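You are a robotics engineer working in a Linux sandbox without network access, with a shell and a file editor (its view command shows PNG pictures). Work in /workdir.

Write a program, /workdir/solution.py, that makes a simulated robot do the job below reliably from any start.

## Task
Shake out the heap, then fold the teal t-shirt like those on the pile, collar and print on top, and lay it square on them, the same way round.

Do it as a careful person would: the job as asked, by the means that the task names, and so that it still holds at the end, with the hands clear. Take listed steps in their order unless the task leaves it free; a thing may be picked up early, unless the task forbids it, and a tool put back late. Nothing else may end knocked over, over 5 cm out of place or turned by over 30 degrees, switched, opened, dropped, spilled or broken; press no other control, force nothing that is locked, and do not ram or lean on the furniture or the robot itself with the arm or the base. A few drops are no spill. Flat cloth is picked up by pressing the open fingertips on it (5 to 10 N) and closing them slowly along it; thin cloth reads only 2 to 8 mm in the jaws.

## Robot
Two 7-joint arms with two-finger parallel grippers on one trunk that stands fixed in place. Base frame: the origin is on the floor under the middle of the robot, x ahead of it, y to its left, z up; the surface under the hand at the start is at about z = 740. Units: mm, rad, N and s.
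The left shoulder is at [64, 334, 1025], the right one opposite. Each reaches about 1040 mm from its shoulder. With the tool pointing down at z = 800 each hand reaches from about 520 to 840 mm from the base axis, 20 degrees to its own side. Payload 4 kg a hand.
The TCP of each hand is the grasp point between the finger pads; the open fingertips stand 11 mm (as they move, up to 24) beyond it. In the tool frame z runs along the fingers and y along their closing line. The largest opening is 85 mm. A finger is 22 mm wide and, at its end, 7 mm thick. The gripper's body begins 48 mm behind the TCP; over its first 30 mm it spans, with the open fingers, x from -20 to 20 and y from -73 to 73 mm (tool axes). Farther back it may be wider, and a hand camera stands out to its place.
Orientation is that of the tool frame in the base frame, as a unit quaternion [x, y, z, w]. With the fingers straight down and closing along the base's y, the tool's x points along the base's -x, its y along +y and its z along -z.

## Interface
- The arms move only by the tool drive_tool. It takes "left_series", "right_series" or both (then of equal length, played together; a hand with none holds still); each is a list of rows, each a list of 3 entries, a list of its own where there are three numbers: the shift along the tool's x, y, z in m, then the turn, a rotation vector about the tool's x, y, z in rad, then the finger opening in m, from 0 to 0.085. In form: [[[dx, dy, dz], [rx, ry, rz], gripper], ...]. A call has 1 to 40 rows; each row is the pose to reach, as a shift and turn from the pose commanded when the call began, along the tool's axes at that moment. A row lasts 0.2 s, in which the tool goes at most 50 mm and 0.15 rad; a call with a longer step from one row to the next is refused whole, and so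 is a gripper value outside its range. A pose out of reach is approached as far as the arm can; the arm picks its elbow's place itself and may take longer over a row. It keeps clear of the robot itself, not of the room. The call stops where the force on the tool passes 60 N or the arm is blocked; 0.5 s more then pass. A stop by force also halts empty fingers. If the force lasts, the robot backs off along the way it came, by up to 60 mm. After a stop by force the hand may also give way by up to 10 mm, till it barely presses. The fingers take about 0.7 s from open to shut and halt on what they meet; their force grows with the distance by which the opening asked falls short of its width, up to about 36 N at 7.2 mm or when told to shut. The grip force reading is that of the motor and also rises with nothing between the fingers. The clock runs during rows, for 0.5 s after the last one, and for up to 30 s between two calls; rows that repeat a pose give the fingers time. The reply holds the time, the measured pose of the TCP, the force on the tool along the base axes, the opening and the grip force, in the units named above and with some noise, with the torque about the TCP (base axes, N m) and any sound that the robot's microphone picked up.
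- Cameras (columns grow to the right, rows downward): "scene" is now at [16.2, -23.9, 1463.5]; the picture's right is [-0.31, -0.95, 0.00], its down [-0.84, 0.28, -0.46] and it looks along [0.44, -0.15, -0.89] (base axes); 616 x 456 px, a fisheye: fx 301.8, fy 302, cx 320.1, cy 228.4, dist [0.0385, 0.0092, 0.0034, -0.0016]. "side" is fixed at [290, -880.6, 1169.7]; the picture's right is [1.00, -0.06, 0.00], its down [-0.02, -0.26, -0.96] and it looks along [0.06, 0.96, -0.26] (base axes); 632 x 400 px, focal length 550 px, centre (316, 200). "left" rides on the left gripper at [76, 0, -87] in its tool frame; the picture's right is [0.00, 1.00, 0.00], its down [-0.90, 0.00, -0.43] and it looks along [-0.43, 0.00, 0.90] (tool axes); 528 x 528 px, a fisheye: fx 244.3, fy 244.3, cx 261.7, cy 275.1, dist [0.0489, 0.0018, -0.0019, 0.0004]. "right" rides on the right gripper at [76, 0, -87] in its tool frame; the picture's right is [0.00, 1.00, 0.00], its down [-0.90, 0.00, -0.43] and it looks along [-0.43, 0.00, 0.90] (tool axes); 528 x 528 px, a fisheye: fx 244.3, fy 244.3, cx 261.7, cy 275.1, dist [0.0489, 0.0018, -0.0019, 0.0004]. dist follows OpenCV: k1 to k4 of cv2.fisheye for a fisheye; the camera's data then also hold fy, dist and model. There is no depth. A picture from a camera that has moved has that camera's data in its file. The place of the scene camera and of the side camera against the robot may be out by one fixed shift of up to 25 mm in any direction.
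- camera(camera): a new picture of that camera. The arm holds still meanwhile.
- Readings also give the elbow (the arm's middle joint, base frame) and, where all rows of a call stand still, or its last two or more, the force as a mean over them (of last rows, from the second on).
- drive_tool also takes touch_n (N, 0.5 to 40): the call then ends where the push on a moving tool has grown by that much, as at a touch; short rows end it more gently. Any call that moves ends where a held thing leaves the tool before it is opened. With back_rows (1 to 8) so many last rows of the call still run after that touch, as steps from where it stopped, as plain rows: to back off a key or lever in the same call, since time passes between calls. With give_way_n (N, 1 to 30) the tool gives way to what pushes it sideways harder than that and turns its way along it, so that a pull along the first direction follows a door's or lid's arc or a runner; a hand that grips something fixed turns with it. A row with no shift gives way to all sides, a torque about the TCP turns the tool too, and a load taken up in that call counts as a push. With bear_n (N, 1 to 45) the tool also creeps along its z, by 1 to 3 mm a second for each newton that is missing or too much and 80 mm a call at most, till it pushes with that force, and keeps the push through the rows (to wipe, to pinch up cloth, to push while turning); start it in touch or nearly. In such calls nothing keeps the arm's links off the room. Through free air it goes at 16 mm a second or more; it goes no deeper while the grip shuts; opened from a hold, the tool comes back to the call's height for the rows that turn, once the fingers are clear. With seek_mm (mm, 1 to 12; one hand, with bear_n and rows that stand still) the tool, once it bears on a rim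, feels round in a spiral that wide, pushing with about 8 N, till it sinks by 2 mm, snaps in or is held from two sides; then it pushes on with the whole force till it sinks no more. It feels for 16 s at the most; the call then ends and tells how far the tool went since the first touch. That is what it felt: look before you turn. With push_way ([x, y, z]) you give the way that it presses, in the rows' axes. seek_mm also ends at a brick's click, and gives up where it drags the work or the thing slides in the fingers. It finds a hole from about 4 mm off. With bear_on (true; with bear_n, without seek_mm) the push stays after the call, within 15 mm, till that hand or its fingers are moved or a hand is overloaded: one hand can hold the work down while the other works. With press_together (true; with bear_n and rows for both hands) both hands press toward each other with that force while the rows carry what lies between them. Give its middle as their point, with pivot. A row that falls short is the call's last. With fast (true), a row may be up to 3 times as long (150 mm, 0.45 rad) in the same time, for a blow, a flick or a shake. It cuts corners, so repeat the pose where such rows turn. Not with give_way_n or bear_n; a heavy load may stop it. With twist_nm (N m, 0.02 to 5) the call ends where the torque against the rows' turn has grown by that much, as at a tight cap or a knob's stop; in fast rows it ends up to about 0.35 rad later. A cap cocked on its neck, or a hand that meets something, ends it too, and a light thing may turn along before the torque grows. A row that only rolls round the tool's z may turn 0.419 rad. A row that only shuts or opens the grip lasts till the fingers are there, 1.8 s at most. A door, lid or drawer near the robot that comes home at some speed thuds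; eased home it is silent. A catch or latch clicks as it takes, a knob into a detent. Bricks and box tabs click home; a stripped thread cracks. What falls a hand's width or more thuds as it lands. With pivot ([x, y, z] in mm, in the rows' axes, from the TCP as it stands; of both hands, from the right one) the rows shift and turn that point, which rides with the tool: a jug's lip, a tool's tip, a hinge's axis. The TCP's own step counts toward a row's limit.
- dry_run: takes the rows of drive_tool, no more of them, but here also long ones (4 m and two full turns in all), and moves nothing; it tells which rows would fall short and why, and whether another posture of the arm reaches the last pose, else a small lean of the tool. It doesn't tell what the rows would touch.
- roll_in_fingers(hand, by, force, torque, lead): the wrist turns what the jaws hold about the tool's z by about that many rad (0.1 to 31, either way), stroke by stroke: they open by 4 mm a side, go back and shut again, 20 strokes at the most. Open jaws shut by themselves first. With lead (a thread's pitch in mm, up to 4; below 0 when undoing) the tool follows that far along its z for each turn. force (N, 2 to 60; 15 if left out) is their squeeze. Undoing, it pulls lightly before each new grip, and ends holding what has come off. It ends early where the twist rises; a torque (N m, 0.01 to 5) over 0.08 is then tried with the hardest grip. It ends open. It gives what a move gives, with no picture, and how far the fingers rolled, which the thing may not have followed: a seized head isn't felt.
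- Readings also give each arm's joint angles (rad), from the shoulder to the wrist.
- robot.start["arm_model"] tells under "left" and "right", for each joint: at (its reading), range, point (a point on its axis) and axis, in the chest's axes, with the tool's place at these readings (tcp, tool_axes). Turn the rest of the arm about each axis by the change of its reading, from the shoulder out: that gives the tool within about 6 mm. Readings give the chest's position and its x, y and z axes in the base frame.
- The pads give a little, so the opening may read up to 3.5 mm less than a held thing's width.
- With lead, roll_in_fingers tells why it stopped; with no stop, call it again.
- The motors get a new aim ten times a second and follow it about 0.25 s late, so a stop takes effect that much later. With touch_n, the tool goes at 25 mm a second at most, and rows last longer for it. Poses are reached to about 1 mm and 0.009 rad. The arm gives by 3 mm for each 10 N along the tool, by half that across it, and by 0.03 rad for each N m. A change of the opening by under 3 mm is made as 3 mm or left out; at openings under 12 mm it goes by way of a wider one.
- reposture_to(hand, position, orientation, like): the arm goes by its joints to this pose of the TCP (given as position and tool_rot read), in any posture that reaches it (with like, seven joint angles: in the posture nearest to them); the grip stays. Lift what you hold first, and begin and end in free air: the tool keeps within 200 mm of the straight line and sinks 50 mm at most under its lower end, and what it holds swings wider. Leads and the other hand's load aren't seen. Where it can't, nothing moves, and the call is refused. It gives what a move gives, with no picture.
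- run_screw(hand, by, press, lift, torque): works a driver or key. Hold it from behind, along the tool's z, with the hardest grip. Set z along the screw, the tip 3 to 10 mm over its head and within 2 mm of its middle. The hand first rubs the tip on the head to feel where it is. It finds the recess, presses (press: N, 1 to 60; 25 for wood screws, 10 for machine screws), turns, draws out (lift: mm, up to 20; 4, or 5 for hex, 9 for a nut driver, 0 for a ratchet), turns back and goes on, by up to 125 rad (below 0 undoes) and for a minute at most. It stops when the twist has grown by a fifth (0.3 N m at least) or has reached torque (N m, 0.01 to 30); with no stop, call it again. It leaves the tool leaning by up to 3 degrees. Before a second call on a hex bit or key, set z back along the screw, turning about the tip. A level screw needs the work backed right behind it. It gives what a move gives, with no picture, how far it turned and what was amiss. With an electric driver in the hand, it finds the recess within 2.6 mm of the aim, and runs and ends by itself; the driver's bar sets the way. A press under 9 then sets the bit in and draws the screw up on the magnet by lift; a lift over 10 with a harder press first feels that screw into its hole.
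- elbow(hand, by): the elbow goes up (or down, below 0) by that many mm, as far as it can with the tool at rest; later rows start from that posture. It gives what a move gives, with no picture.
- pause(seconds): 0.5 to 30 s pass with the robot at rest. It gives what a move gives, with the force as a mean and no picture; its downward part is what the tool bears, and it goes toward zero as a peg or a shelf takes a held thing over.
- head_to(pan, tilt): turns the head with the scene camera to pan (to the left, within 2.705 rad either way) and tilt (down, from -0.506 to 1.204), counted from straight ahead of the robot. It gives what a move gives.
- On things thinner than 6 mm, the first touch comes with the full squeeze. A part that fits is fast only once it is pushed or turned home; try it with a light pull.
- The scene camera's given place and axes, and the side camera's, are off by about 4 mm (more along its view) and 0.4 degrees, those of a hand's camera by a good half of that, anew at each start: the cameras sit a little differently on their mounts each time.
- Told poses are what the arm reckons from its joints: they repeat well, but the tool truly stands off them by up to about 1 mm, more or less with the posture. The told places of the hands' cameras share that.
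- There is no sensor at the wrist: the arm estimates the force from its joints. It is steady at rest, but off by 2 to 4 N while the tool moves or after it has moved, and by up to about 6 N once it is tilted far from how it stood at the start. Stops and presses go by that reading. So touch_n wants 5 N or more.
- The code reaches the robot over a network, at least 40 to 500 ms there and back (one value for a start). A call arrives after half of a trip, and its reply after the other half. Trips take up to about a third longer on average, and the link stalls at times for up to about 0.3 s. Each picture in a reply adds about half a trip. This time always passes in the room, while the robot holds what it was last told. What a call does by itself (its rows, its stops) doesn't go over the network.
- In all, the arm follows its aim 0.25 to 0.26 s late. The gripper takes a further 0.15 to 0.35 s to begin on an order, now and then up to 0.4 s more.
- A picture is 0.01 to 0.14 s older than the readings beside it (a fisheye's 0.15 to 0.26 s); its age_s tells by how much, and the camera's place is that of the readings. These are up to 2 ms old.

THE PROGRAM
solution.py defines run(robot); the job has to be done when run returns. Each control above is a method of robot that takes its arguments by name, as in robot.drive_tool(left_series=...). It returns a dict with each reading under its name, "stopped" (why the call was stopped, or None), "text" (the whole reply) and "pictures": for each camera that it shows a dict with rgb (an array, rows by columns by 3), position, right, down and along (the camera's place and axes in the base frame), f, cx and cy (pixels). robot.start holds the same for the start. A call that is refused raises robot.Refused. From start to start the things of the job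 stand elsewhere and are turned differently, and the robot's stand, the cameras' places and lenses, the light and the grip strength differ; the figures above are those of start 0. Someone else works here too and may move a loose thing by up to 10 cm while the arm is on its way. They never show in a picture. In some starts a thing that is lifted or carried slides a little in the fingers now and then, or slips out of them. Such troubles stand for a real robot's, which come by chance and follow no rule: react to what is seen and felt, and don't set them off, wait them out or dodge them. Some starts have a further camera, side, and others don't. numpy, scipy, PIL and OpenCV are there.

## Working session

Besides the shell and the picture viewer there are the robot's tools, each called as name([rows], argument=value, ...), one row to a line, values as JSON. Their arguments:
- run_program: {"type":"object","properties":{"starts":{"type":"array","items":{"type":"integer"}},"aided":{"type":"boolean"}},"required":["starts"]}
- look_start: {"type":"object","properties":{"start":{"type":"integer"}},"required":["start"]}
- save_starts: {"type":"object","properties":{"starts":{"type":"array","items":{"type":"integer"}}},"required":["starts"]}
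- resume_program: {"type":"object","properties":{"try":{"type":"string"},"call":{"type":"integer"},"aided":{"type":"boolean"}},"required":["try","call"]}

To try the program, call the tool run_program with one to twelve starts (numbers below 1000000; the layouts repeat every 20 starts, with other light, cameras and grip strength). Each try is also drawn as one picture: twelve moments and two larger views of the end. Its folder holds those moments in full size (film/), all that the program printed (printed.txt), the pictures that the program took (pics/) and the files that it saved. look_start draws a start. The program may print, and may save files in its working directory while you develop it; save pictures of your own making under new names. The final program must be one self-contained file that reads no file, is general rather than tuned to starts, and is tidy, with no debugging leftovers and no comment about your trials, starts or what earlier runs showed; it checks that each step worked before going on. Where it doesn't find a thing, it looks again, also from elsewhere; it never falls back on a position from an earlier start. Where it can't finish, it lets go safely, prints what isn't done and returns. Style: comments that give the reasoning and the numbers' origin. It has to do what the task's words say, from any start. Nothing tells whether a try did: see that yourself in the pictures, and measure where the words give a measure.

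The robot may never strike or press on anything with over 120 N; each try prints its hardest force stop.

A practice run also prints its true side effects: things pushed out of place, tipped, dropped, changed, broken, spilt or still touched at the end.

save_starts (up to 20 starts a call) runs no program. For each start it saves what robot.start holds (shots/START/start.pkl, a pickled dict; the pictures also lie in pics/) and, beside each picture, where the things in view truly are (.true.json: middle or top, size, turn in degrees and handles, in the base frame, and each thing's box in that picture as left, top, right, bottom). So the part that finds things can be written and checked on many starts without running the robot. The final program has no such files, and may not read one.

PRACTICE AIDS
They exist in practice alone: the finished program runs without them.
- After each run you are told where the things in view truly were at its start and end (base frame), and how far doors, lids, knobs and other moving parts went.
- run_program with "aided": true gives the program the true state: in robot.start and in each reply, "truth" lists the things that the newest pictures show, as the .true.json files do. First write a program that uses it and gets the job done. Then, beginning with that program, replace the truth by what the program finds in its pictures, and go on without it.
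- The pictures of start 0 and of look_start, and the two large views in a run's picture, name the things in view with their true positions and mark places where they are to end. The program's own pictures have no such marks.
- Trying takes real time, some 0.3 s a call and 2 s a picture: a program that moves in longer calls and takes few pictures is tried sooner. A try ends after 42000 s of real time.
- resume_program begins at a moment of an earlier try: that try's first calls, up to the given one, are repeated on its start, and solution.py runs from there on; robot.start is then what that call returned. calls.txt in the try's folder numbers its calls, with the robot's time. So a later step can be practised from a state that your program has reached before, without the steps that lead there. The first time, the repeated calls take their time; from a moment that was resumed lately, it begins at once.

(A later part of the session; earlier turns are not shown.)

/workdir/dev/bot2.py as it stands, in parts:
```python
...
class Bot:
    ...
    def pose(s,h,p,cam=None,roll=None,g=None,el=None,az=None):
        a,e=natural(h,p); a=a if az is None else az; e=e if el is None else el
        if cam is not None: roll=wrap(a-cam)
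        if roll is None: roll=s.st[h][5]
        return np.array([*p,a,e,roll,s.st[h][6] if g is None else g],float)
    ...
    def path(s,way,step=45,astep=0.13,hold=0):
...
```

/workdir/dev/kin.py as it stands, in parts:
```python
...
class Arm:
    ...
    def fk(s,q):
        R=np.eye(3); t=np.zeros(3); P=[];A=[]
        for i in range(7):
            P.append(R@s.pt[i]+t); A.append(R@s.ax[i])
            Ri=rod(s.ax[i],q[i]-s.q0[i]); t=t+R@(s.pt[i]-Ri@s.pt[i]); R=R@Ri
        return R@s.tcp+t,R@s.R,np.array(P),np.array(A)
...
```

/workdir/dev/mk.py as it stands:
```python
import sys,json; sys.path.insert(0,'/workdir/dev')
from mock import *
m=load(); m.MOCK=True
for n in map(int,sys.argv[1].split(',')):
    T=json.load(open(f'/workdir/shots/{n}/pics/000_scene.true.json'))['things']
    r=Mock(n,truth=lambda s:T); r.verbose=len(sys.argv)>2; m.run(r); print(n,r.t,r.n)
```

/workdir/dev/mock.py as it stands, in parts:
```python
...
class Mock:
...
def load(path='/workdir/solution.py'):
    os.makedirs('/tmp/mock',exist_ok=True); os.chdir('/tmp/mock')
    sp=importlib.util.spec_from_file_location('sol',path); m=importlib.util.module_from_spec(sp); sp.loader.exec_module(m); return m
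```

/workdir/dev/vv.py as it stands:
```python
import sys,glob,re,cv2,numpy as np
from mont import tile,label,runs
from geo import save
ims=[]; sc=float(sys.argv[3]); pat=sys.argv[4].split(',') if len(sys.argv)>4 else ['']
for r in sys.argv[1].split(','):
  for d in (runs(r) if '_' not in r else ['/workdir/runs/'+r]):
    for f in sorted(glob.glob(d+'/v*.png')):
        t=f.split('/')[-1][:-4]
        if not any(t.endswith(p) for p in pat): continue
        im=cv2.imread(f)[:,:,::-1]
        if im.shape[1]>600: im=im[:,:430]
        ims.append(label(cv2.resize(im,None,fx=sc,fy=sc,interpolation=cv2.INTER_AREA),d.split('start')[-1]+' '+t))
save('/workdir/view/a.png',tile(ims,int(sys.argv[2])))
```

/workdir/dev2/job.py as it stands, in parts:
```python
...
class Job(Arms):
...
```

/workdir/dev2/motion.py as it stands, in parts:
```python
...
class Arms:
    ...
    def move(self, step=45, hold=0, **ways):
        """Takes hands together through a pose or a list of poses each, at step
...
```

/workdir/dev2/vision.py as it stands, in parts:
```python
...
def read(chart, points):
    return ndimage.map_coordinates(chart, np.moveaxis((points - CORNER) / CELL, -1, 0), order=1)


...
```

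```bash
cd /workdir/dev; python3 vv.py 019 5 0.7 _final; cd /workdir/runs; grep -n -B32 -A22 "TROUBLE folding" 019_start112/log.txt | grep -v "   st " | cut -c1-260
```

```text
504-#187 [7903s 431.4] drive fold_side/tuck (11) | l [859.8, 157.3, 771.5] F[-3.1, 1.1, 0.7] o3.6 | r [262.8, 135.1, 778.7] F[2.0, -2.0, 0.1] o4.8 
505-   q [-0.307, 1.335, -0.78, 1.211, 0.506, 0.033, -0.438] [1.414, 0.813, 0.419, 1.635, -0.431, 0.787, -0.782]
507-#188 [7946s 433.5] drive fold_side/tuck/release (4) | l [860.8, 158.1, 772.5] F[-2.7, 0.8, 1.4] o29.6 | r [262.9, 134.6, 778.8] F[0.6, -1.4, -0.1] o29.6 
508-   q [-0.309, 1.337, -0.782, 1.21, 0.508, 0.035, -0.436] [1.412, 0.813, 0.419, 1.637, -0.431, 0.787, -0.782]
510-#189 [7965s 435.6] drive fold_side/tuck/release (3) | l [861.3, 172.8, 847.4] F[-3.3, 0.0, 0.8] o29.6 | r [263.0, 148.2, 854.0] F[0.6, -1.5, -0.5] o30.0 
511-   q [-0.36, 1.223, -0.85, 1.225, 0.572, 0.154, -0.531] [1.443, 0.716, 0.466, 1.532, -0.363, 0.983, -0.855]
513-#190 [7969s 439.9] drive fold_side/measure/measure (8) | l [430.6, 419.4, 1083.0] F[-2.4, -0.8, -0.5] o29.6 | r [369.8, 37.2, 1113.1] F[0.0, 0.9, -0.3] o85.2 
514-   q [-0.386, 0.178, -0.175, 1.545, 0.028, 1.424, -0.031] [1.204, 0.428, 0.579, 1.148, -0.23, 1.625, -0.679]
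516-#191 [7970s 441.8] drive fold_side/measure/measure (2) | l [430.7, 419.5, 1083.0] F[-2.4, -0.7, -0.6] o29.6 | r [369.8, 37.3, 1113.0] F[0.1, 0.9, -0.3] o85.2 
517-   q [-0.386, 0.178, -0.173, 1.545, 0.028, 1.424, -0.031] [1.204, 0.428, 0.579, 1.147, -0.23, 1.625, -0.679]
519-#192 pic right fold_side [[243.0, 72.0, 743.0], [257.0, -230.0, 742.0], [768.0, -261.0, 741.0], [770.0, 23.0, 741.0]] [896.0, 42.0, 742.0] 766.0
520-#193 [7973s 444.0] drive fold_side/measure/measure (5) | l [430.1, 419.5, 1082.7] F[-2.1, 0.2, -1.1] o29.6 | r [676.4, 33.0, 1111.6] F[0.9, -1.1, 1.0] o85.2 
521-   q [-0.386, 0.176, -0.173, 1.548, 0.028, 1.422, -0.03] [0.677, 0.791, 0.541, 0.569, -0.447, 1.463, -0.389]
523-#194 pic right fold_side [[243.0, 72.0, 743.0], [257.0, -230.0, 742.0], [768.0, -261.0, 741.0], [770.0, 23.0, 741.0]] [896.0, 42.0, 742.0] 766.0
524-LAY B [920.9  43.1] 1.3 True l [129. 123. 123. 127. 127. 127.] r [239. 329. 245. 247. 247. 249.] end [693. 683. 681.] print [164.   0. 168.]
525-#195 [7977s 448.1] drive fold_side/tuck (8) | l [399.4, 77.6, 972.8] F[-1.9, -0.3, -0.8] o39.6 | r [826.7, -108.8, 867.5] F[3.0, 0.0, 1.6] o40.4 
526-   q [0.318, 0.382, -0.445, 1.674, 0.182, 1.129, -0.833] [0.731, 1.058, 0.826, 1.206, -0.934, 0.497, 0.244]
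528-#196 [7979s 450.8] elbow fold_side/tuck (0) | l [399.5, 77.7, 972.9] F[-1.9, -0.3, -0.8] o39.6 | r [826.9, -108.7, 868.0] F[2.0, 1.2, 2.7] o40.4 
529-   ELBOW ['left_elbow: [207.9, 288.0, 1416.0]', 'right_elbow: [359.1, -153.1, 1263.0]']
530-   q [0.318, 0.382, -0.445, 1.672, 0.182, 1.129, -0.833] [0.552, 0.963, 0.398, 1.194, -0.195, 0.363, -0.246]
531-   TEXT ['right hand out of reach, approached as far as the arm can: row 1']
532-#197 [7980s 452.3] drive fold_side/tuck (5) | l [291.7, -79.8, 892.9] F[-0.8, 0.7, 0.1] o39.6 | r [827.9, -110.8, 868.4] F[3.1, -1.3, 2.7] o40.4 STOP stopped in row 4 (right hand): the arm was blocked; the commanded pose is now the measured one
533-   q [0.768, 0.597, -0.442, 1.625, 0.283, 1.002, -1.326] [0.548, 0.965, 0.4, 1.194, -0.197, 0.363, -0.246]
534-   TEXT ['stopped in row 4 (right hand): the arm was blocked; the commanded pose is now the measured one']
535:TROUBLE folding stopped in row 4 (right hand): the arm was blocked; the commanded pose is now the measured one 452.3
536-#198 pic scene trouble [[243.0, 72.0, 743.0], [257.0, -230.0, 742.0], [768.0, -261.0, 741.0], [770.0, 23.0, 741.0]] [896.0, 42.0, 742.0] 766.0
537-#199 [7982s 454.5] drive let_go/let_go/park (4) | l [293.7, -79.9, 894.3] F[-2.4, -0.1, -0.1] o49.6 | r [826.4, -109.9, 867.4] F[1.8, 0.2, 3.0] o40.4 
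538-   q [0.764, 0.59, -0.442, 1.63, 0.284, 0.991, -1.325] [0.55, 0.963, 0.396, 1.197, -0.197, 0.361, -0.244]
540-#200 [7983s 455.4] drive let_go/let_go/park (3) | l [293.7, -79.9, 894.3] F[-2.4, -0.1, 0.0] o49.6 | r [826.4, -109.9, 867.4] F[1.8, 0.1, 3.0] o40.4 
541-   q [0.764, 0.59, -0.442, 1.63, 0.283, 0.991, -1.325] [0.55, 0.963, 0.396, 1.197, -0.197, 0.361, -0.244]
542-   TEXT ['left hand out of reach, approached as far as the arm can: row 1 (row 1: the arm would meet the other arm; short by 40.0 mm and 0.0 rad)']
543-#201 [7983s 456.3] repos let_go/let_go/park/reposture (0) | l [293.7, -79.9, 894.3] F[-2.4, 0.0, -0.1] o49.6 | r [826.4, -109.9, 867.4] F[1.8, 0.1, 2.9] o40.4 STOP stopped (left hand): the arm was blocked (arm near the other arm); the commanded pose is now
544-   q [0.764, 0.59, -0.442, 1.63, 0.284, 0.991, -1.325] [0.55, 0.963, 0.396, 1.197, -0.197, 0.361, -0.244]
545-   TEXT ['stopped (left hand): the arm was blocked (arm near the other arm); the commanded pose is now the measured one']
546-#202 [7985s 458.2] drive let_go/let_go/park (4) | l [293.7, -79.9, 894.3] F[-2.4, -0.1, -0.1] o49.6 | r [826.4, -109.8, 867.4] F[1.8, 0.2, 2.9] o50.4 
547-   q [0.764, 0.59, -0.442, 1.63, 0.283, 0.991, -1.325] [0.55, 0.963, 0.396, 1.197, -0.197, 0.361, -0.244]
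549-#203 [7986s 460.2] drive let_go/let_go/park (4) | l [293.7, -79.9, 894.3] F[-2.4, 0.0, -0.1] o49.6 | r [678.9, -169.5, 972.6] F[0.5, -0.1, -0.8] o85.2 
550-   q [0.764, 0.59, -0.442, 1.632, 0.284, 0.991, -1.325] [0.3, 0.878, 0.152, 0.731, -0.122, 1.534, 0.056]
552-#204 [7989s 463.4] repos let_go/let_go/park/reposture (0) | l [293.7, -79.9, 894.2] F[-2.5, -0.1, -0.2] o49.6 | r [429.8, -619.9, 1083.6] F[0.0, 1.9, -0.2] o85.2 
553-   q [0.764, 0.59, -0.442, 1.63, 0.283, 0.991, -1.325] [-0.543, 0.375, 0.195, 1.272, -0.072, 1.494, 0.066]
554-#205 pic scene letgo [[243.0, 72.0, 743.0], [257.0, -230.0, 742.0], [768.0, -261.0, 741.0], [770.0, 23.0, 741.0]] [896.0, 42.0, 742.0] 766.0
555-NECK (-1, 740.0)
556-#206 [7992s 466.8] drive take_neck/take_neck (11) | l [293.8, -80.0, 894.4] F[-2.1, -0.2, 0.6] o49.6 | r [877.3, -44.4, 805.6] F[1.2, -1.1, -2.2] o40.4 
557-   q [0.764, 0.59, -0.442, 1.63, 0.283, 0.991, -1.325] [0.424, 1.278, 0.052, 0.557, 0.243, 0.784, -0.525]
```

View /workdir/view/a.png

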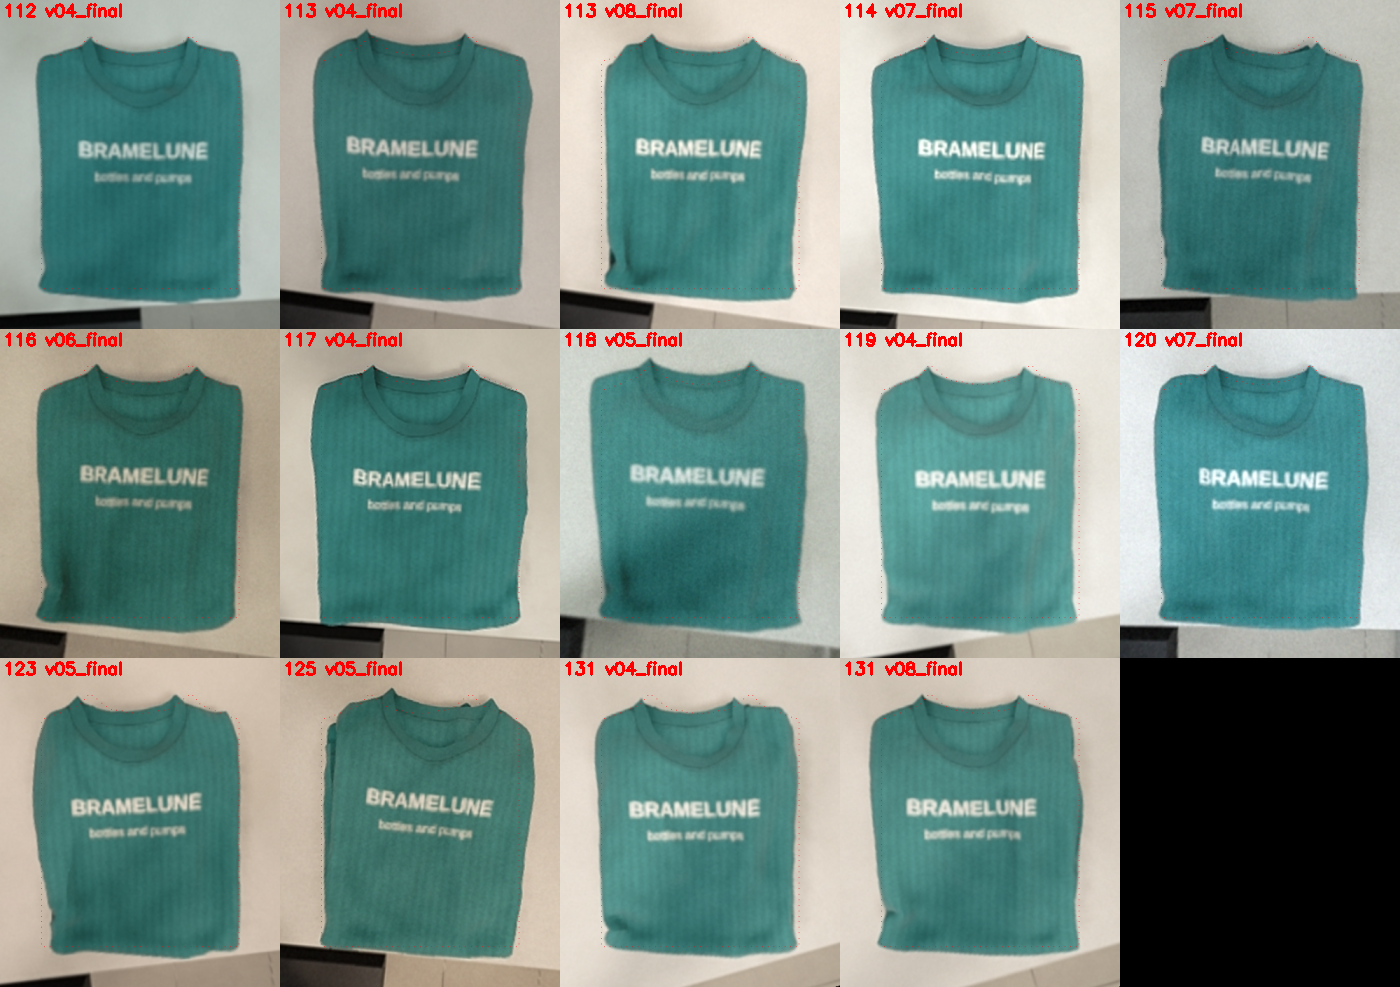

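```bash
cd /workdir/dev2; cat t11.py; cat mk.py | head -70; grep -n -A3 "tuck" ../runs/019_start113/log.txt | grep -v "   st " | sed -n 1,60p | cut -c1-230
```

```text
import sys,glob,re,ast; sys.path.insert(0,'/workdir/dev')
from mock import *
np.set_printoptions(precision=2,suppress=True,linewidth=200)
for r in sys.argv[1].split(','):
  for d in sorted(glob.glob(f'/workdir/runs/{r}*')):
    M=Mock(int(d.split('start')[-1])%20); L=open(d+'/log.txt').read().split('\n'); out=[]; q3={}
    for a,b in zip(L,L[1:]):
        if a.startswith('#') and b.startswith('   q'):
            ql,qr=[np.array(ast.literal_eval(x)) for x in re.findall(r'\[[^\]]*\]',b)]; M.q={'left':ql,'right':qr}
            name=a.split()[4]; out.append((M.clear()[0],a.split()[0],name,ql[2],qr[2]))
            q3.setdefault(name.split('/')[0],(round(ql[2],2),round(qr[2],2)))
    o=sorted(out)[:2]; print(d[-8:],[(round(c),n,w[-12:],round(x,2),round(y,2)) for c,n,w,x,y in o],'| q3 at',{k:(float(v[0]),float(v[1])) for k,v in q3.items() if k in('take_hem','fold_side')})
"""kinematic check with scripted maps: mk.py layouts scenario"""
import sys,json,traceback; sys.path.insert(0,'/workdir/dev')
from mock import *
import cv2
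m=load(); m.MOCK=True; cur={}; SC=sys.argv[2] if len(sys.argv)>2 else 'nominal'
def paint(*polys):
    M=np.full(m.GRID.shape[:2],-1,np.float32)
    for p in polys: cv2.fillPoly(M,[((np.array(p,float)-m.CORNER)/m.CELL)[:,::-1].round().astype(np.int32)],1.)
    return M
def printed(M,f):
    M[paint(f.at([155,155,180,180],[-85,85,85,-85]))>0]=-1; return M
def plan(pics,z=744,pile=None):
    fr=sys._getframe(); names=[]; loc={}
    while fr: names.append(fr.f_code.co_name); loc.setdefault(fr.f_code.co_name,fr.f_locals); fr=fr.f_back
    if 'find_pile' in names or 'inspect' in names: return printed(paint(cur['pile'].at(*m.outline(141,141,362).T)),cur['pile'])
    if 'take_end' in names:
        a=np.linspace(0,2*np.pi,30); c=np.array([390,-140.]); sg=cur['turn']
        return paint(c+100*np.c_[np.cos(a),np.sin(a)],c+sg*np.array([[60,0],[90,125],[0,60]]))
    if 'trail' in names or 'take_trailing' in names:
        if SC=='hemright' and not cur.get('once'):
            if 'take_trailing' in names: cur['once']=1
            return paint([(450,-260),(680,-290),(780,-450),(800,200),(600,-30)])
        if 'take_trailing' in names and loc['take_trailing']['hand']=='right': return paint([(580,90),(680,120),(780,200),(800,-400),(640,-200)])
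        return paint([(520,60),(680,90),(780,200),(800,-450),(600,-230)])
    if 'take_hem' in names:
        y=loc['take_hem']['y']; return paint([(310,y+238),(800,y+238),(800,y-238),(335,y-238)])
    L=loc['measure']; M=paint(L['guess'].at(*m.outline(L.get('left'),L.get('right')).T))
    if SC=='facedown' and not cur.get('once'): cur['once']=1; return M
    return printed(M,L['guess'])
m.plan=plan
def lowest(s,axis):
    o=s.pose['left'][:3]-110*m.pointing(s.pose['left'])-[0,0,76]
    if SC=='miss' and not cur.get('once'): cur['once']=1; return o,np.r_[axis+[0,-160],1100]
    return o,np.r_[axis,1040]
m.Job.lowest=lowest
ch=m.Dev.check_hold
def check_hold(s,*h):
    ch(s,*h); names=[f.name for f in traceback.extract_stack()]; cur['k']=cur.get('k',0)+1
    if SC.startswith('fail') and cur['k']==int(SC[4:]): raise m.Trouble('injected in '+'/'.join(names[4:-1]))
m.Dev.check_hold=check_hold
for n in map(int,sys.argv[1].split(',')):
    T=json.load(open(f'/workdir/shots/{n}/pics/000_scene.true.json'))['things']; cur.clear()
    t=[t for t in T if t['name'].startswith('folded')][0]; a=t['yaw']+90; cur['pile']=m.Frame(np.array(t['centre'][:2])+180*m.towards(a),a); cur['turn']=-1 if n in(3,8,10,17) else 1
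    r=Mock(n,truth=lambda s:T); r.verbose=len(sys.argv)>3; print('== layout',n,SC)
    j=m.Dev(m.Spy(r)); j.force=1 if SC=='redo' else 0; m.drive(j,3); print(n,round(r.t),r.n,'checks',cur['k'])
157:#61 [2687s 153.9] drive fold_side/tuck (7) | l [835.8, 25.3, 869.2] F[1.3, -0.3, 0.0] o40.5 | r [400.4, -169.1, 973.1] F[-0.1, 1.0, 0.0] o40.5 
158-   q [0.572, 1.051, 0.234, 0.944, 0.218, 0.546, -0.656] [0.473, 0.241, 0.042, 1.831, -0.012, 1.07, -0.438]
160:#62 [2688s 155.1] elbow fold_side/tuck (0) | l [836.0, 25.6, 869.7] F[1.0, -0.7, -0.5] o40.5 | r [400.4, -169.1, 973.0] F[-0.2, 1.0, -0.1] o40.5 
161-   ELBOW ['left_elbow: [370.9, 137.0, 1232.9]', 'right_elbow: [152.0, -289.2, 1433.1]']
162-   q [0.572, 1.051, 0.236, 0.944, 0.218, 0.548, -0.656] [0.473, 0.241, 0.042, 1.831, -0.012, 1.07, -0.438]
163-   TEXT ['left hand out of reach, approached as far as the arm can: row 1']
164:#63 [2690s 157.8] drive fold_side/tuck (5) | l [854.3, 22.4, 803.7] F[0.3, 1.1, -0.7] o40.5 | r [282.0, 30.7, 808.4] F[0.7, 0.8, -0.5] o40.5 
165-   q [0.56, 1.185, 0.248, 0.871, 0.211, 0.485, -0.681] [0.997, 0.602, -0.028, 1.909, 0.028, 0.63, -1.054]
167:#64 [2711s 159.3] drive fold_side/tuck/pinch (3) | l [855.5, 22.2, 766.1] F[2.7, 0.8, 4.7] o40.5 | r [282.3, 31.2, 765.9] F[-1.0, -1.0, 9.0] o40.8 
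168-   q [0.567, 1.244, 0.269, 0.869, 0.209, 0.428, -0.71] [1.002, 0.695, -0.021, 1.93, 0.03, 0.518, -1.054]
170:#65 [2784s 161.6] drive fold_side/tuck/pinch (4) | l [856.0, 22.1, 767.3] F[0.9, -0.6, 4.3] o3.7 | r [282.5, 31.3, 767.9] F[-0.5, -1.0, 9.2] o3.7 
171-   q [0.564, 1.244, 0.264, 0.862, 0.208, 0.436, -0.705] [1.0, 0.688, -0.023, 1.934, 0.03, 0.515, -1.052]
173:#66 [2903s 165.1] drive fold_side/tuck (9) | l [863.7, -170.5, 941.1] F[-1.8, 2.6, -2.0] o3.1 | r [268.5, -176.0, 952.9] F[1.8, 0.4, 0.1] o3.7 
174-   q [0.424, 1.185, -0.267, 0.653, -0.056, 0.344, -0.637] [0.641, 0.007, 0.009, 2.187, 0.0, 0.946, -0.641]
176:#67 [3031s 169.0] drive fold_side/tuck (11) | l [867.6, 136.2, 772.8] F[0.5, 1.7, -0.6] o3.1 | r [272.3, 132.8, 779.7] F[1.2, 0.3, 0.1] o3.7 
177-   q [-0.272, 1.354, -0.785, 1.15, 0.185, 0.073, -0.101] [1.112, 0.787, -0.045, 1.618, 0.049, 0.735, -1.189]
179:#68 [3090s 171.1] drive fold_side/tuck/release (4) | l [867.6, 136.2, 772.9] F[1.8, 1.9, -1.1] o29.9 | r [272.3, 132.8, 779.7] F[0.5, 0.7, -0.3] o30.3 
180-   q [-0.272, 1.354, -0.787, 1.15, 0.185, 0.073, -0.099] [1.112, 0.787, -0.045, 1.618, 0.049, 0.735, -1.189]
182:#69 [3129s 173.4] drive fold_side/tuck/release (3) | l [867.8, 151.1, 847.9] F[-0.3, 0.6, -0.7] o29.9 | r [272.1, 146.8, 854.5] F[0.1, 0.6, -0.2] o30.3 
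183-   q [-0.293, 1.211, -0.773, 1.173, 0.143, 0.169, -0.148] [1.122, 0.691, -0.047, 1.511, 0.04, 0.937, -1.192]
185-#70 [3132s 177.9] drive fold_side/measure/measure (9) | l [430.8, 419.8, 1083.5] F[0.4, 3.6, -1.3] o29.9 | r [370.1, 14.7, 1113.1] F[0.3, 0.8, 0.3] o85.3 
--
197:#75 [3141s 186.7] drive fold_side/tuck (8) | l [399.8, 76.2, 974.0] F[0.6, 2.2, -1.7] o40.1 | r [826.2, -139.5, 868.1] F[0.8, 0.9, -0.1] o40.5 
198-   q [0.304, 0.389, -0.469, 1.663, 0.19, 1.138, -0.798] [0.466, 0.935, 0.276, 1.222, 0.098, 0.353, -0.48]
200:#76 [3142s 187.9] elbow fold_side/tuck (0) | l [399.9, 76.2, 973.8] F[1.0, 2.1, -1.6] o40.1 | r [826.2, -139.4, 868.3] F[0.8, 1.0, 0.0] o40.5 
201-   ELBOW ['left_elbow: [212.0, 289.0, 1415.1]', 'right_elbow: [365.9, -183.0, 1272.8]']
202-   q [0.304, 0.389, -0.469, 1.663, 0.19, 1.138, -0.798] [0.466, 0.935, 0.276, 1.222, 0.098, 0.353, -0.48]
203-   TEXT ['right hand out of reach, approached as far as the arm can: row 1']
204:#77 [3144s 189.8] drive fold_side/tuck (5) | l [273.5, -123.7, 808.2] F[0.0, 0.8, -1.6] o40.1 | r [845.9, -139.4, 801.3] F[0.4, 1.0, -1.4] o40.5 
205-   q [0.894, 0.77, -0.384, 1.614, 0.358, 0.833, -1.398] [0.449, 1.075, 0.276, 1.154, 0.086, 0.283, -0.496]
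207:#78 [3164s 191.4] drive fold_side/tuck/pinch (3) | l [273.8, -124.3, 764.7] F[1.2, 3.7, 5.7] o40.5 | r [847.8, -138.8, 765.8] F[0.2, 1.0, 4.1] o40.5 
208-   q [0.916, 0.841, -0.344, 1.641, 0.384, 0.73, -1.419] [0.456, 1.138, 0.293, 1.154, 0.079, 0.216, -0.515]
210:#79 [3219s 193.1] drive fold_side/tuck/pinch (4) | l [273.5, -124.6, 766.5] F[2.8, 3.6, 3.8] o4.4 | r [847.7, -138.2, 767.1] F[0.3, 1.1, 3.1] o3.7 
211-   q [0.922, 0.833, -0.34, 1.648, 0.386, 0.723, -1.424] [0.457, 1.134, 0.293, 1.155, 0.079, 0.216, -0.515]
213:#80 [3323s 196.0] drive fold_side/tuck (9) | l [268.2, 83.2, 953.8] F[2.7, 1.2, -1.6] o3.7 | r [862.8, 54.6, 942.9] F[0.1, 1.0, -0.9] o3.1 
214-   q [0.415, 0.19, -0.525, 2.002, 0.115, 0.981, -0.97] [0.188, 1.052, -0.414, 1.0, -0.094, 0.185, -0.464]
216:#81 [3429s 199.1] drive fold_side/tuck (10) | l [261.7, -134.7, 779.1] F[0.6, 1.3, -1.3] o3.7 | r [857.0, -162.3, 772.3] F[0.2, 0.3, -0.3] o3.1 
217-   q [0.937, 0.826, -0.365, 1.614, 0.382, 0.777, -1.445] [-0.311, 1.323, -0.761, 1.234, 0.157, 0.01, -0.105]
219:#82 [3505s 201.8] drive fold_side/tuck/release (4) | l [261.8, -134.4, 779.3] F[0.0, 1.2, -1.3] o29.6 | r [857.1, -162.0, 772.4] F[0.9, 0.5, 0.1] o30.3 
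220-   q [0.937, 0.826, -0.365, 1.614, 0.382, 0.777, -1.445] [-0.311, 1.321, -0.759, 1.236, 0.157, 0.01, -0.105]
222:#83 [3537s 203.3] drive fold_side/tuck/release (3) | l [261.9, -147.8, 855.5] F[0.5, 0.3, 0.7] o29.6 | r [856.3, -175.8, 846.8] F[0.0, 0.8, -0.9] o30.3 
223-   q [0.93, 0.726, -0.401, 1.511, 0.319, 0.969, -1.398] [-0.335, 1.18, -0.754, 1.257, 0.117, 0.11, -0.145]
225-#84 [3546s 207.8] drive fold_side/measure/measure (9) | l [430.5, 419.4, 1082.7] F[0.4, 2.0, -0.4] o29.6 | r [371.2, -13.9, 1112.6] F[0.5, 2.1, -0.1] o85.3 
--
485:#181 [8173s 459.8] drive fold_side/tuck (7) | l [835.3, 16.7, 869.7] F[-0.6, 3.1, 0.9] o40.5 | r [399.8, -152.1, 972.6] F[0.6, 0.5, -0.7] o40.5 
486-   q [0.513, 1.045, 0.079, 0.946, 0.415, 0.546, -0.738] [0.562, 0.255, 0.103, 1.812, -0.03, 1.075, -0.499]
488:#182 [8174s 461.0] elbow fold_side/tuck (0) | l [834.3, 19.1, 867.7] F[-0.4, 1.2, -0.6] o40.5 | r [399.8, -152.2, 972.5] F[0.4, 0.6, -0.6] o40.5 
489-   ELBOW ['left_elbow: [380.1, 156.0, 1236.0]', 'right_elbow: [153.0, -278.2, 1432.2]']
490-   q [0.513, 1.044, 0.084, 0.958, 0.417, 0.536, -0.742] [0.562, 0.255, 0.103, 1.812, -0.03, 1.075, -0.499]
491-   TEXT ['left hand out of reach, approached as far as the arm can: row 1']
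492:#183 [8176s 462.9] drive fold_side/tuck (5) | l [856.6, 16.7, 812.9] F[0.8, 0.0, 4.0] o40.5 | r [277.4, 48.8, 807.8] F[0.1, 1.6, -0.6] o40.5 
493-   q [0.503, 1.168, 0.099, 0.871, 0.412, 0.485, -0.752] [1.061, 0.621, 0.021, 1.864, -0.019, 0.656, -1.08]
495:#184 [8189s 464.5] drive fold_side/tuck/pinch (3) | l [855.2, 17.7, 765.8] F[0.4, 0.3, 6.4] o40.8 | r [278.3, 49.0, 765.7] F[0.3, -0.7, 9.1] o40.8 
496-   q [0.517, 1.236, 0.134, 0.874, 0.414, 0.424, -0.792] [1.058, 0.709, 0.019, 1.888, -0.026, 0.543, -1.073]
498:#185 [8235s 466.7] drive fold_side/tuck/pinch (4) | l [855.1, 18.2, 767.4] F[0.2, 1.8, 2.5] o3.7 | r [278.7, 50.2, 767.8] F[1.8, 1.7, 8.7] o4.8 
499-   q [0.515, 1.23, 0.134, 0.883, 0.414, 0.415, -0.792] [1.056, 0.705, 0.017, 1.887, -0.028, 0.546, -1.072]
501:#186 [8295s 469.4] drive fold_side/tuck (9) | l [855.0, -176.9, 942.6] F[-0.3, 2.0, -4.3] o3.7 | r [256.1, -157.7, 952.9] F[2.4, 0.5, -1.1] o4.1 
502-   q [0.384, 1.194, -0.417, 0.667, 0.14, 0.351, -0.702] [0.778, 0.012, 0.063, 2.18, -0.002, 0.949, -0.766]
504:#187 [8371s 472.6] drive fold_side/tuck (11) | l [868.9, 111.4, 772.9] F[0.2, 0.1, -2.0] o3.7 | r [270.7, 131.7, 778.6] F[1.1, 1.2, 1.0] o4.1 
505-   q [-0.243, 1.379, -0.822, 1.101, 0.328, 0.117, -0.206] [1.141, 0.787, 0.003, 1.621, -0.003, 0.737, -1.189]
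```

```bash
cd /workdir/dev; cat mock.py | cut -c1-240; cat ../dev2/replay.py | cut -c1-240
```

```text
"""kinematic stand-in for the robot: checks row limits, reach and joint ranges; no cloth"""
import numpy as np, pickle, sys, os, importlib.util
from scipy.spatial.transform import Rotation as Rot
sys.path.insert(0,'/workdir/dev')
from kin import Arm
H=('left','right')
def segdist(a,b,c,d):
    t=np.linspace(0,1,12)[:,None]; P=a+(b-a)*t; Q=c+(d-c)*t
    return np.linalg.norm(P[:,None]-Q[None],axis=2).min()
class Mock:
    verbose=False
    class Refused(Exception): pass
    def __init__(s,n=0,pic=None,truth=None):
        s.start=pickle.load(open(f'/workdir/shots/{n}/start.pkl','rb')); s.arm={h:Arm(s.start,h) for h in H}
        s.q={h:np.array(s.start[h+'_joint angles']) for h in H}; s.c={h:s.arm[h].fk(s.q[h])[:2] for h in H}; s.g={h:85. for h in H}; s.t=0; s.n=0; s.pic=pic; s.truth=truth
        if truth: s.start['truth']=truth(s)
    def rep(s,**k):
        s.n+=1; r=dict(clock=s.t,stopped=None,text='',pictures={})
        for h in H:
            p,R,_,_=s.arm[h].fk(s.q[h]); r.update({h+'_position':p.round(1).tolist(),h+'_tool_rot':Rot.from_matrix(R).as_quat().tolist(),h+'_ft_force':[0,0,0],h+'_opening':max(s.g[h],3.5),h+'_joint angles':s.q[h].round(2).tolist(),h+'_gripp
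        if s.truth: r['truth']=s.truth(s)
        r.update(k); return r
    def segs(s,h):
        p,R,P,A=s.arm[h].fk(s.q[h]); w=p-309.5*R[:,2]
        return [(P[1]*[1,1,0]+[0,0,740],P[1],55),(P[1],P[3],50),(P[3],w,48),(w,p-60*R[:,2],45),(p-60*R[:,2],p+20*R[:,2],20),(p-100*R[:,2],p-100*R[:,2]+80*R[:,0],30)]
    def clear(s):
        A,B=s.segs('left'),s.segs('right'); M=(np.array([0,0,740.]),np.array([0,0,1480.]),40)
        d=min(segdist(a[0],a[1],b[0],b[1])-a[2]-b[2] for a in A for b in B)
        return d,min(segdist(a[0],a[1],M[0],M[1])-a[2]-M[2] for a in A+B)
    def drive_tool(s,left_series=None,right_series=None,fast=False,**k):
        S={h:r for h,r in(('left',left_series),('right',right_series)) if r}; n=len(next(iter(S.values()))); assert n<=40
        c0=dict(s.c); worst=0; dq=0; cl=(999,999); lim=0
        for i in range(n):
            for h,r in S.items():
                p=c0[h][0]+c0[h][1]@np.array(r[i][0])*1000; R=c0[h][1]@Rot.from_rotvec(r[i][1]).as_matrix(); f=3 if fast else 1
                st=np.linalg.norm(p-s.c[h][0]); an=np.linalg.norm(Rot.from_matrix(s.c[h][1].T@R).as_rotvec())
                if st>50*f+1e-6 or an>0.15*f+1e-6: print('!! STEP',s.n+1,h,i,st,an)
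                q,e,ea=s.arm[h].ik(p,R,s.q[h],it=25); worst=max(worst,e,ea*300); dq=max(dq,abs(q-s.q[h]).max()); s.q[h]=q; s.c[h]=(p,R); s.g[h]=r[i][2]*1000
            cl=np.minimum(cl,s.clear())
        s.t+=0.2*n+0.8
        if worst>2 or dq>0.66 or min(cl)<5: print([f.name for f in __import__("traceback").extract_stack() if "solution" in f.filename and f.name not in ("call","play","move","run","work")][:4],f'call {s.n+1}: err {worst:.0f} dq {dq:.2f} cl
        if s.verbose: print(s.n+1,*[s.q[h].round(1) for h in H],cl.round())
        if worst>40: raise SystemExit('kinematics failed')
        return s.rep()
    def reposture_to(s,hand,position,orientation,like=None):
        R=Rot.from_quat(orientation).as_matrix(); s.q[hand],e,_=s.arm[hand].ik(np.array(position),R,like); s.c[hand]=(np.array(position,float),R); s.t+=8
        if e>2: print('!! rep',e)
        return s.rep()
    def elbow(s,hand,by):
        q=s.q[hand].copy(); q[0]+=q[2]*0.5; q[2]=0; s.q[hand],e,_=s.arm[hand].ik(*s.c[hand],q); s.t+=2; return s.rep()
    def head_to(s,pan,tilt): s.t+=1.5; return s.rep()
    def pause(s,seconds): s.t+=seconds; return s.rep()
    def camera(s,camera):
        s.t+=0.4; return s.rep(pictures={camera:s.pic(s,camera) if s.pic else s.start['pictures'][camera]})
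def load(path='/workdir/solution.py'):
    os.makedirs('/tmp/mock',exist_ok=True); os.chdir('/tmp/mock')
    sp=importlib.util.spec_from_file_location('sol',path); m=importlib.util.module_from_spec(sp); sp.loader.exec_module(m); return m
"""runs the program on the kinematic mock with the real pictures of an earlier run"""
import sys,glob,pickle,re,traceback,json,io,contextlib; sys.path.insert(0,'/workdir/dev')
from mock import *
import cv2
m=load(); m.MOCK=True
for d in sys.argv[1:]:
    d='/workdir/runs/'+d; n=int(d.split('start')[-1])%20
    Q={}; last=None
    for f in sorted(glob.glob(d+'/p*.pkl')):
        g=pickle.load(open(f,'rb')); Q.setdefault((g[1],g[2].replace('take_sleeve','trail').replace('take_trailing','trail').replace('fold_side','measure')),[]).append(g[3])
    T=json.load(open(f'/workdir/shots/{n}/pics/000_scene.true.json'))['things']
    def pic(s,c):
        names=[f.name for f in traceback.extract_stack()]
        if 'snap' in names: return s.start['pictures'][c]
        for key,tag in (('inspect','inspect'),('stack','stack'),('measure','measure'),('begin','begin'),('take_end','take_end'),('take_lowest','take_lowest'),('trail','trail'),('take_trailing','trail'),('take_hem','take_hem')):
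            if key in names:
                q=Q[c,tag]; return q.pop(0) if len(q)>1 else q[0]
    r=Mock(n,pic=pic,truth=lambda s:T); spy=m.Spy(r); j=m.Dev(spy)
    try:
        with contextlib.redirect_stdout(io.StringIO()): j.attempt()
        print(d[-11:],'ok')
    except m.Trouble as e: print(d[-11:],'TROUBLE',e)
    except KeyError as e: print(d[-11:],'no picture',e)
    if len(sys.argv)<4: print(''.join(l[:200] for l in open('log.txt') if re.match('LAY|VERD|SPAN',l)))
```

```bash
cd /workdir/dev2; cat > t15.py <<'EOF'
"""clearance along the tuck approach, from the logged joints, for several approach paths"""
import sys,glob,re,ast,json; sys.path.insert(0,'/workdir/dev')
from mock import *
m=load(); np.set_printoptions(precision=0,suppress=True,linewidth=200)
class Tr(Mock):
    def clear(s):
        c=Mock.clear(s); s.log.append(c[0]); return (99,99)
for r in sys.argv[1].split(','):
  for d in sorted(glob.glob(f'/workdir/runs/{r}*')):
    L=open(d+'/log.txt').read().split('\n'); res=[]
    for i,a in enumerate(L):
        if a.startswith('#') and ' elbow ' in a:
            st0=json.loads([x for x in L[:i] if x.startswith('   st ')][-1][6:])
            q=[x for x in L[i:i+4] if x.startswith('   q')][0]
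            nxt=[x for x in L[i:i+9] if x.startswith('   st ')]
            if not nxt: continue
            st1=json.loads(nxt[0][6:]); far='left' if st0['left'][0]>600 else 'right'; near='right' if far=='left' else 'left'; side=1 if far=='left' else -1
            if st1[near][0]>500: continue
            out=[]
            for kind in range(3):
                M=Tr(int(d.split('start')[-1])%20); M.log=[]
                M.q=dict(zip(H,[np.array(ast.literal_eval(x)) for x in re.findall(r'\[[^\]]*\]',q)])); M.c={h:M.arm[h].fk(M.q[h])[:2] for h in H}
                j=m.Job(M); j.pose={h:np.array(v) for h,v in st0.items()}; e=np.array(st1[near]); hover=np.array(st1[far])
                if kind==0: way=[e+[0,0,65,0,0,0,0],e]
                if kind==1: way=[e+[0,-side*90,15,0,0,0,0],e]
                if kind==2: way=[e+[0,-side*90,0,0,0,0,0],e+[0,0,-10,0,0,0,0]]
                j.move(step=90,hold=1,**{far:[j.pose[far],hover],near:way}); out.append(min(M.log))
            res.append((far[0],np.array(out)))
    print(d[-3:],*[f'{a}{b}' for a,b in res])
EOF
python3 t15.py 019
```

```text
112 l[33. 40. 44.] r[-4.  7. 11.] l[22. 30. 34.]
113 l[33. 41. 44.] r[ 1. 10. 15.] l[24. 30. 33.] r[ 9. 17. 21.]
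114 l[41. 50. 52.] r[ 5. 13. 17.] l[45. 51. 53.] r[ 6. 15. 19.]
[] call 1: err 0 dq 0.73 clear [99 99] [ 1.  1.  0.  1.  0.  0. -1.] [ 1.  1. -0.  2.  0.  1. -1.]
[] call 1: err 0 dq 0.73 clear [99 99] [ 1.  1.  0.  1.  0.  0. -1.] [ 1.  1. -0.  2.  0.  1. -1.]
[] call 1: err 0 dq 0.73 clear [99 99] [ 1.  1.  0.  1.  0.  0. -1.] [ 1.  1. -0.  2.  0.  1. -1.]
115 l[38. 47. 50.] r[ 3. 14. 18.] l[43. 50. 53.] r[-2.  9. 14.]
116 l[35. 45. 47.] r[ 3. 13. 16.]
117 l[19. 26. 30.] r[-5.  9. 13.]
118 l[44. 50. 55.] r[-4.  7. 12.]
119 l[30. 37. 41.] r[ 1. 12. 17.]
120 l[43. 56. 57.] r[ 4. 14. 17.] l[51. 57. 60.] r[-3.  9. 13.]
123 l[46. 53. 55.] r[-1.  7. 11.]
125 l[34. 41. 46.] r[-9.  5. 11.] r[-13.  -5.   1.]
131 l[37. 45. 49.] r[ 0. 11. 15.] l[48. 54. 57.] r[ 4. 11. 16.]
```

```bash
cd /workdir/dev2; cat ../dev/kin.py | cut -c1-200; grep -h -A1 "repos" ../runs/019_start1{13,16,23,31}/log.txt | cut -c1-220 | head -60
```

```text
import numpy as np, pickle
from scipy.spatial.transform import Rotation as Rot
from bot import frame,down,unit
def rod(a,t):
    K=np.array([[0,-a[2],a[1]],[a[2],0,-a[0]],[-a[1],a[0],0]])
    return np.eye(3)+np.sin(t)*K+(1-np.cos(t))*K@K
class Arm:
    def __init__(s,start,h):
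        m=start['arm_model'][h]; c=np.array(start['chest position'])
        s.q0=np.array(m['at']); s.rng=np.array(m['range']); s.pt=np.array(m['point'])+c
        s.ax=np.array([unit(a) for a in m['axis']]); s.tcp=np.array(m['tcp'])+c
        u,_,v=np.linalg.svd(np.array(m['tool_axes']).T); s.R=u@v
    def fk(s,q):
        R=np.eye(3); t=np.zeros(3); P=[];A=[]
        for i in range(7):
            P.append(R@s.pt[i]+t); A.append(R@s.ax[i])
            Ri=rod(s.ax[i],q[i]-s.q0[i]); t=t+R@(s.pt[i]-Ri@s.pt[i]); R=R@Ri
        return R@s.tcp+t,R@s.R,np.array(P),np.array(A)
    def ik(s,p,R,q,it=60,margin=0.05):
        q=np.array(q,float); mid=s.rng.mean(1); half=(s.rng[:,1]-s.rng[:,0])/2
        for k in range(it):
            t,Rt,P,A=s.fk(q)
            e=np.r_[(p-t)/300,Rot.from_matrix(R@Rt.T).as_rotvec()]
            if np.linalg.norm(e)<1e-4 and k>3: break
            J=np.vstack([np.cross(A,t-P).T/300,A.T])
            Ji=J.T@np.linalg.inv(J@J.T+1e-3*np.eye(6))
            u=(q-mid)/half; g=-0.3*np.sign(u)*np.clip(abs(u)-0.7,0,1); g[4]-=0.15*np.clip(q[4],-1,1); g[2]-=0.03*q[2]
            dq=Ji@e+(np.eye(7)-Ji@J)@g*(k<it*0.7)
            dq*=min(1,0.3/max(abs(dq).max(),1e-9))
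            q=np.clip(q+dq,s.rng[:,0]+margin,s.rng[:,1]-margin)
        t,Rt,P,A=s.fk(q)
        return q,np.linalg.norm(p-t),np.linalg.norm(Rot.from_matrix(R@Rt.T).as_rotvec())
def tool(az,el,roll=0.0):
    """z at azimuth az (deg), el deg below horizontal; roll=0: closing line horizontal, camera on the under/robot side"""
    a,e=np.radians([az,el])
    R=frame([np.cos(a)*np.cos(e),np.sin(a)*np.cos(e),-np.sin(e)],[-np.sin(a),np.cos(a),0])
    return R@rod([0,0,1],np.radians(roll))
if __name__=='__main__':
    np.set_printoptions(precision=2,suppress=True,linewidth=150)
    for s in range(20):
        d=pickle.load(open(f'../shots/{s}/start.pkl','rb'))
        print(s,np.array(d['left_joint angles']),np.array(d['right_joint angles']))
    d=pickle.load(open('../shots/0/start.pkl','rb'))
    L=Arm(d,'left'); print(L.fk([0.927, 0.73, -0.084, 1.1, 0.058, 1.316, 2.142])[:2])
    for h in('left','right'):
        A=Arm(d,h); t,R,P,X=A.fk(np.zeros(7)); print(h,t,R,P,X,sep='\n')
SH={'left':np.array([60,330,1025.]),'right':np.array([60,-330,1025.])}
def natural(h,p,elmax=90,dmax=690,L=310):
    d=np.asarray(p,float)-SH[h]; r=np.hypot(d[0],d[1]); az=np.degrees(np.arctan2(d[1],d[0]))
    best=None
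    for el in np.arange(elmax,-46,-1.0):
        e=np.radians(el); w=np.array([r-L*np.cos(e),d[2]+L*np.sin(e)]); D=np.linalg.norm(w)
        if D>dmax or D<260: continue
        fore=np.arctan2(w[1],w[0])-np.arccos((D*D+314.4**2-420.8**2)/(2*D*314.4))
        if fore+e<1.75: return az,el
    return az,-np.degrees(np.arctan2(d[2],r))
def ext(g): return np.interp(g,[0,12,25,40,60,85],[23.7,23.8,23.4,21.7,18.4,10.6])
#1 [8s 12.6] repos begin/reposture (0) | l [480.0, 279.6, 1083.2] F[-0.3, 0.7, 1.2] o85.3 | r [409.4, -501.9, 1125.3] F[1.3, 0.5, -0.2] o85.3 
   q [0.18, 0.264, 0.091, 1.428, -0.028, 1.449, -1.714] [0.017, 0.19, 0.607, 1.421, -0.108, 1.566, -2.56]
#2 [14s 22.3] repos begin/reposture (0) | l [480.0, 279.6, 1083.2] F[-1.3, 0.0, 0.9] o85.3 | r [403.7, -480.2, 1113.1] F[0.8, -0.5, 0.9] o85.3 
   q [0.18, 0.264, 0.089, 1.428, -0.028, 1.449, -1.714] [-0.389, 0.147, 0.033, 1.484, -0.007, 1.513, 0.419]
--
#106 [4552s 265.5] repos let_go/let_go/park/reposture (0) | l [429.9, 419.9, 1082.9] F[-0.7, 0.2, 0.1] o85.3 | r [344.0, -511.1, 1112.7] F[-0.5, 0.0, -0.5] o84.7 
   q [-0.251, 0.171, -0.009, 1.552, -0.002, 1.424, 0.002] [0.169, 0.049, 0.798, 1.609, -0.038, 1.499, 0.628]
--
#109 [4557s 272.8] repos let_go/let_go/park/reposture (0) | l [429.9, 420.0, 1082.7] F[0.8, 0.7, -0.7] o85.3 | r [429.9, -620.2, 1082.5] F[-0.2, 0.7, 0.4] o84.7 
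   q [-0.251, 0.171, -0.009, 1.55, -0.002, 1.424, 0.003] [-0.543, 0.38, 0.197, 1.267, -0.072, 1.501, 0.063]
--
#164 [7610s 417.1] repos take_hem/unwind/reposture (0) | l [360.5, 134.6, 1043.7] F[0.3, 2.0, 0.2] o85.3 | r [359.9, -305.8, 1043.3] F[-0.4, 0.6, 0.3] o85.3 
   q [0.593, 0.134, 0.021, 1.721, 0.0, 1.285, -0.574] [-0.147, 0.009, -0.225, 1.862, 0.003, 1.272, -0.08]
--
#1 [8s 12.9] repos begin/reposture (0) | l [480.3, 280.5, 1082.7] F[-1.7, 1.7, 0.3] o85.1 | r [478.3, -404.4, 1051.1] F[-0.7, 0.8, 0.1] o85.1 
   q [0.185, 0.264, 0.093, 1.431, -0.021, 1.445, -1.717] [0.496, 0.375, 0.977, 1.529, -0.314, 1.405, -2.639]
#2 [14s 22.5] repos begin/reposture (0) | l [480.2, 280.3, 1082.8] F[-2.6, -0.5, -1.5] o85.1 | r [404.4, -479.6, 1112.8] F[1.9, 0.7, 0.5] o85.1 
   q [0.185, 0.264, 0.093, 1.431, -0.019, 1.447, -1.717] [-0.403, 0.145, 0.014, 1.485, -0.003, 1.51, 0.414]
--
#64 [2593s 146.5] repos let_go/let_go/park/reposture (0) | l [430.0, 420.2, 1083.0] F[0.0, -1.0, -0.5] o85.1 | r [678.2, -112.3, 1112.4] F[1.2, 0.0, 0.0] o85.1 
   q [-0.264, 0.169, -0.026, 1.552, 0.005, 1.421, -0.002] [0.36, 0.74, 0.08, 0.576, -0.061, 1.609, -0.312]
--
#67 [2599s 153.1] repos let_go/let_go/park/reposture (0) | l [430.1, 420.2, 1083.0] F[-0.9, -1.7, -0.2] o85.1 | r [429.7, -620.1, 1082.8] F[1.2, 1.2, 0.4] o85.1 
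   q [-0.264, 0.169, -0.024, 1.552, 0.005, 1.422, 0.0] [-0.543, 0.38, 0.195, 1.267, -0.072, 1.501, 0.063]
--
#84 [3480s 190.8] repos let_go/let_go/park/reposture (0) | l [523.8, 186.9, 1304.2] F[0.8, -1.1, -3.1] o3.5 | r [429.7, -620.2, 1082.6] F[1.1, 0.6, 0.8] o85.1 
   q [0.318, 0.124, 0.148, 1.016, -0.182, 1.517, -1.642] [-0.527, 0.377, 0.223, 1.274, -0.084, 1.496, 0.075]
--
#90 [3801s 208.2] repos let_go/let_go/park/reposture (0) | l [430.1, 420.2, 1082.7] F[0.9, 1.2, 0.1] o85.1 | r [430.1, -620.0, 1083.1] F[1.0, -0.7, -0.7] o85.1 
   q [-0.206, 0.164, 0.045, 1.56, -0.007, 1.414, 0.014] [-0.525, 0.377, 0.223, 1.274, -0.084, 1.496, 0.075]
--
#154 [7523s 363.0] repos take_hem/unwind/reposture (0) | l [359.8, 110.3, 1042.9] F[1.7, 1.2, 0.6] o84.8 | r [360.6, -330.4, 1043.2] F[-0.4, 0.1, -0.3] o85.1 
   q [0.572, 0.166, -0.065, 1.686, 0.009, 1.285, -0.637] [0.091, -0.002, 0.101, 1.873, -0.005, 1.271, 0.012]
--
#174 [8117s 411.6] repos let_go/let_go/park/reposture (0) | l [429.8, 419.6, 1083.4] F[0.6, 0.5, -1.2] o84.8 | r [679.2, -112.2, 1111.7] F[0.6, 0.7, 0.1] o85.1 
   q [-0.284, 0.169, -0.052, 1.552, 0.009, 1.422, -0.009] [0.508, 0.761, 0.597, 0.59, -0.45, 1.642, -0.18]
--
#177 [8122s 418.5] repos let_go/let_go/park/reposture (0) | l [429.8, 419.8, 1083.1] F[0.9, 0.9, -0.6] o84.8 | r [430.1, -620.3, 1083.2] F[2.0, 0.6, 0.3] o85.1 
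   q [-0.284, 0.169, -0.052, 1.552, 0.009, 1.422, -0.009] [-0.545, 0.382, 0.195, 1.264, -0.073, 1.504, 0.066]
--
#1 [9s 13.0] repos begin/reposture (0) | l [480.1, 279.7, 1083.2] F[-1.3, -0.7, -0.6] o85.2 | r [446.7, -310.1, 1086.9] F[0.3, -0.7, -0.5] o85.2 
   q [0.178, 0.264, 0.084, 1.429, -0.021, 1.447, -1.724] [-0.845, 0.553, -1.492, 1.497, 0.548, 1.592, 2.524]
#2 [13s 19.8] repos begin/reposture (0) | l [480.1, 279.6, 1083.0] F[0.0, -0.5, 0.4] o85.2 | r [403.9, -480.5, 1113.0] F[-0.3, 0.7, 1.6] o85.2 
   q [0.178, 0.264, 0.084, 1.429, -0.021, 1.447, -1.724] [-0.426, 0.148, -0.01, 1.482, 0.0, 1.515, 0.419]
--
#31 [899s 70.0] repos let_go/let_go/park/reposture (0) | l [510.5, 222.4, 1350.6] F[-1.0, -1.0, -1.5] o2.4 | r [429.3, -619.6, 1082.7] F[-0.8, 0.0, 0.6] o85.2 
   q [0.487, 0.209, 0.426, 0.7, -0.152, 1.819, -1.496] [-0.565, 0.377, 0.161, 1.272, -0.059, 1.496, 0.051]
--
#37 [1263s 86.2] repos let_go/let_go/park/reposture (0) | l [429.3, 420.3, 1083.4] F[-1.3, -1.0, 0.4] o85.2 | r [430.1, -619.7, 1083.2] F[-0.4, 1.1, -1.2] o85.2 
   q [-0.253, 0.168, -0.014, 1.552, 0.005, 1.424, -0.002] [-0.565, 0.379, 0.161, 1.267, -0.059, 1.499, 0.052]
--
#76 [3349s 162.7] repos take_hem/unwind/reposture (0) | l [359.9, 94.1, 1043.4] F[-1.8, -0.8, -0.5] o85.2 | r [360.2, -345.5, 1043.4] F[0.5, -0.4, -1.0] o85.2 
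   q [0.609, 0.188, -0.063, 1.658, 0.01, 1.293, -0.674] [0.002, 0.002, 0.056, 1.869, 0.003, 1.274, 0.052]
--
#96 [4044s 203.0] repos let_go/let_go/park/reposture (0) | l [430.3, 420.1, 1082.9] F[-0.5, 1.4, -1.6] o85.2 | r [679.9, -127.8, 1111.4] F[0.5, 1.0, 0.6] o85.2 
   q [-0.265, 0.171, -0.03, 1.55, 0.009, 1.422, -0.009] [0.433, 0.757, 0.424, 0.564, -0.321, 1.656, -0.202]
--
#99 [4049s 209.6] repos let_go/let_go/park/reposture (0) | l [430.1, 420.3, 1082.9] F[-0.8, 0.3, -0.5] o85.2 | r [430.0, -620.5, 1082.8] F[1.4, 0.9, 0.6] o85.2 
   q [-0.267, 0.171, -0.031, 1.55, 0.007, 1.424, -0.009] [-0.545, 0.384, 0.197, 1.264, -0.075, 1.506, 0.066]
--
```

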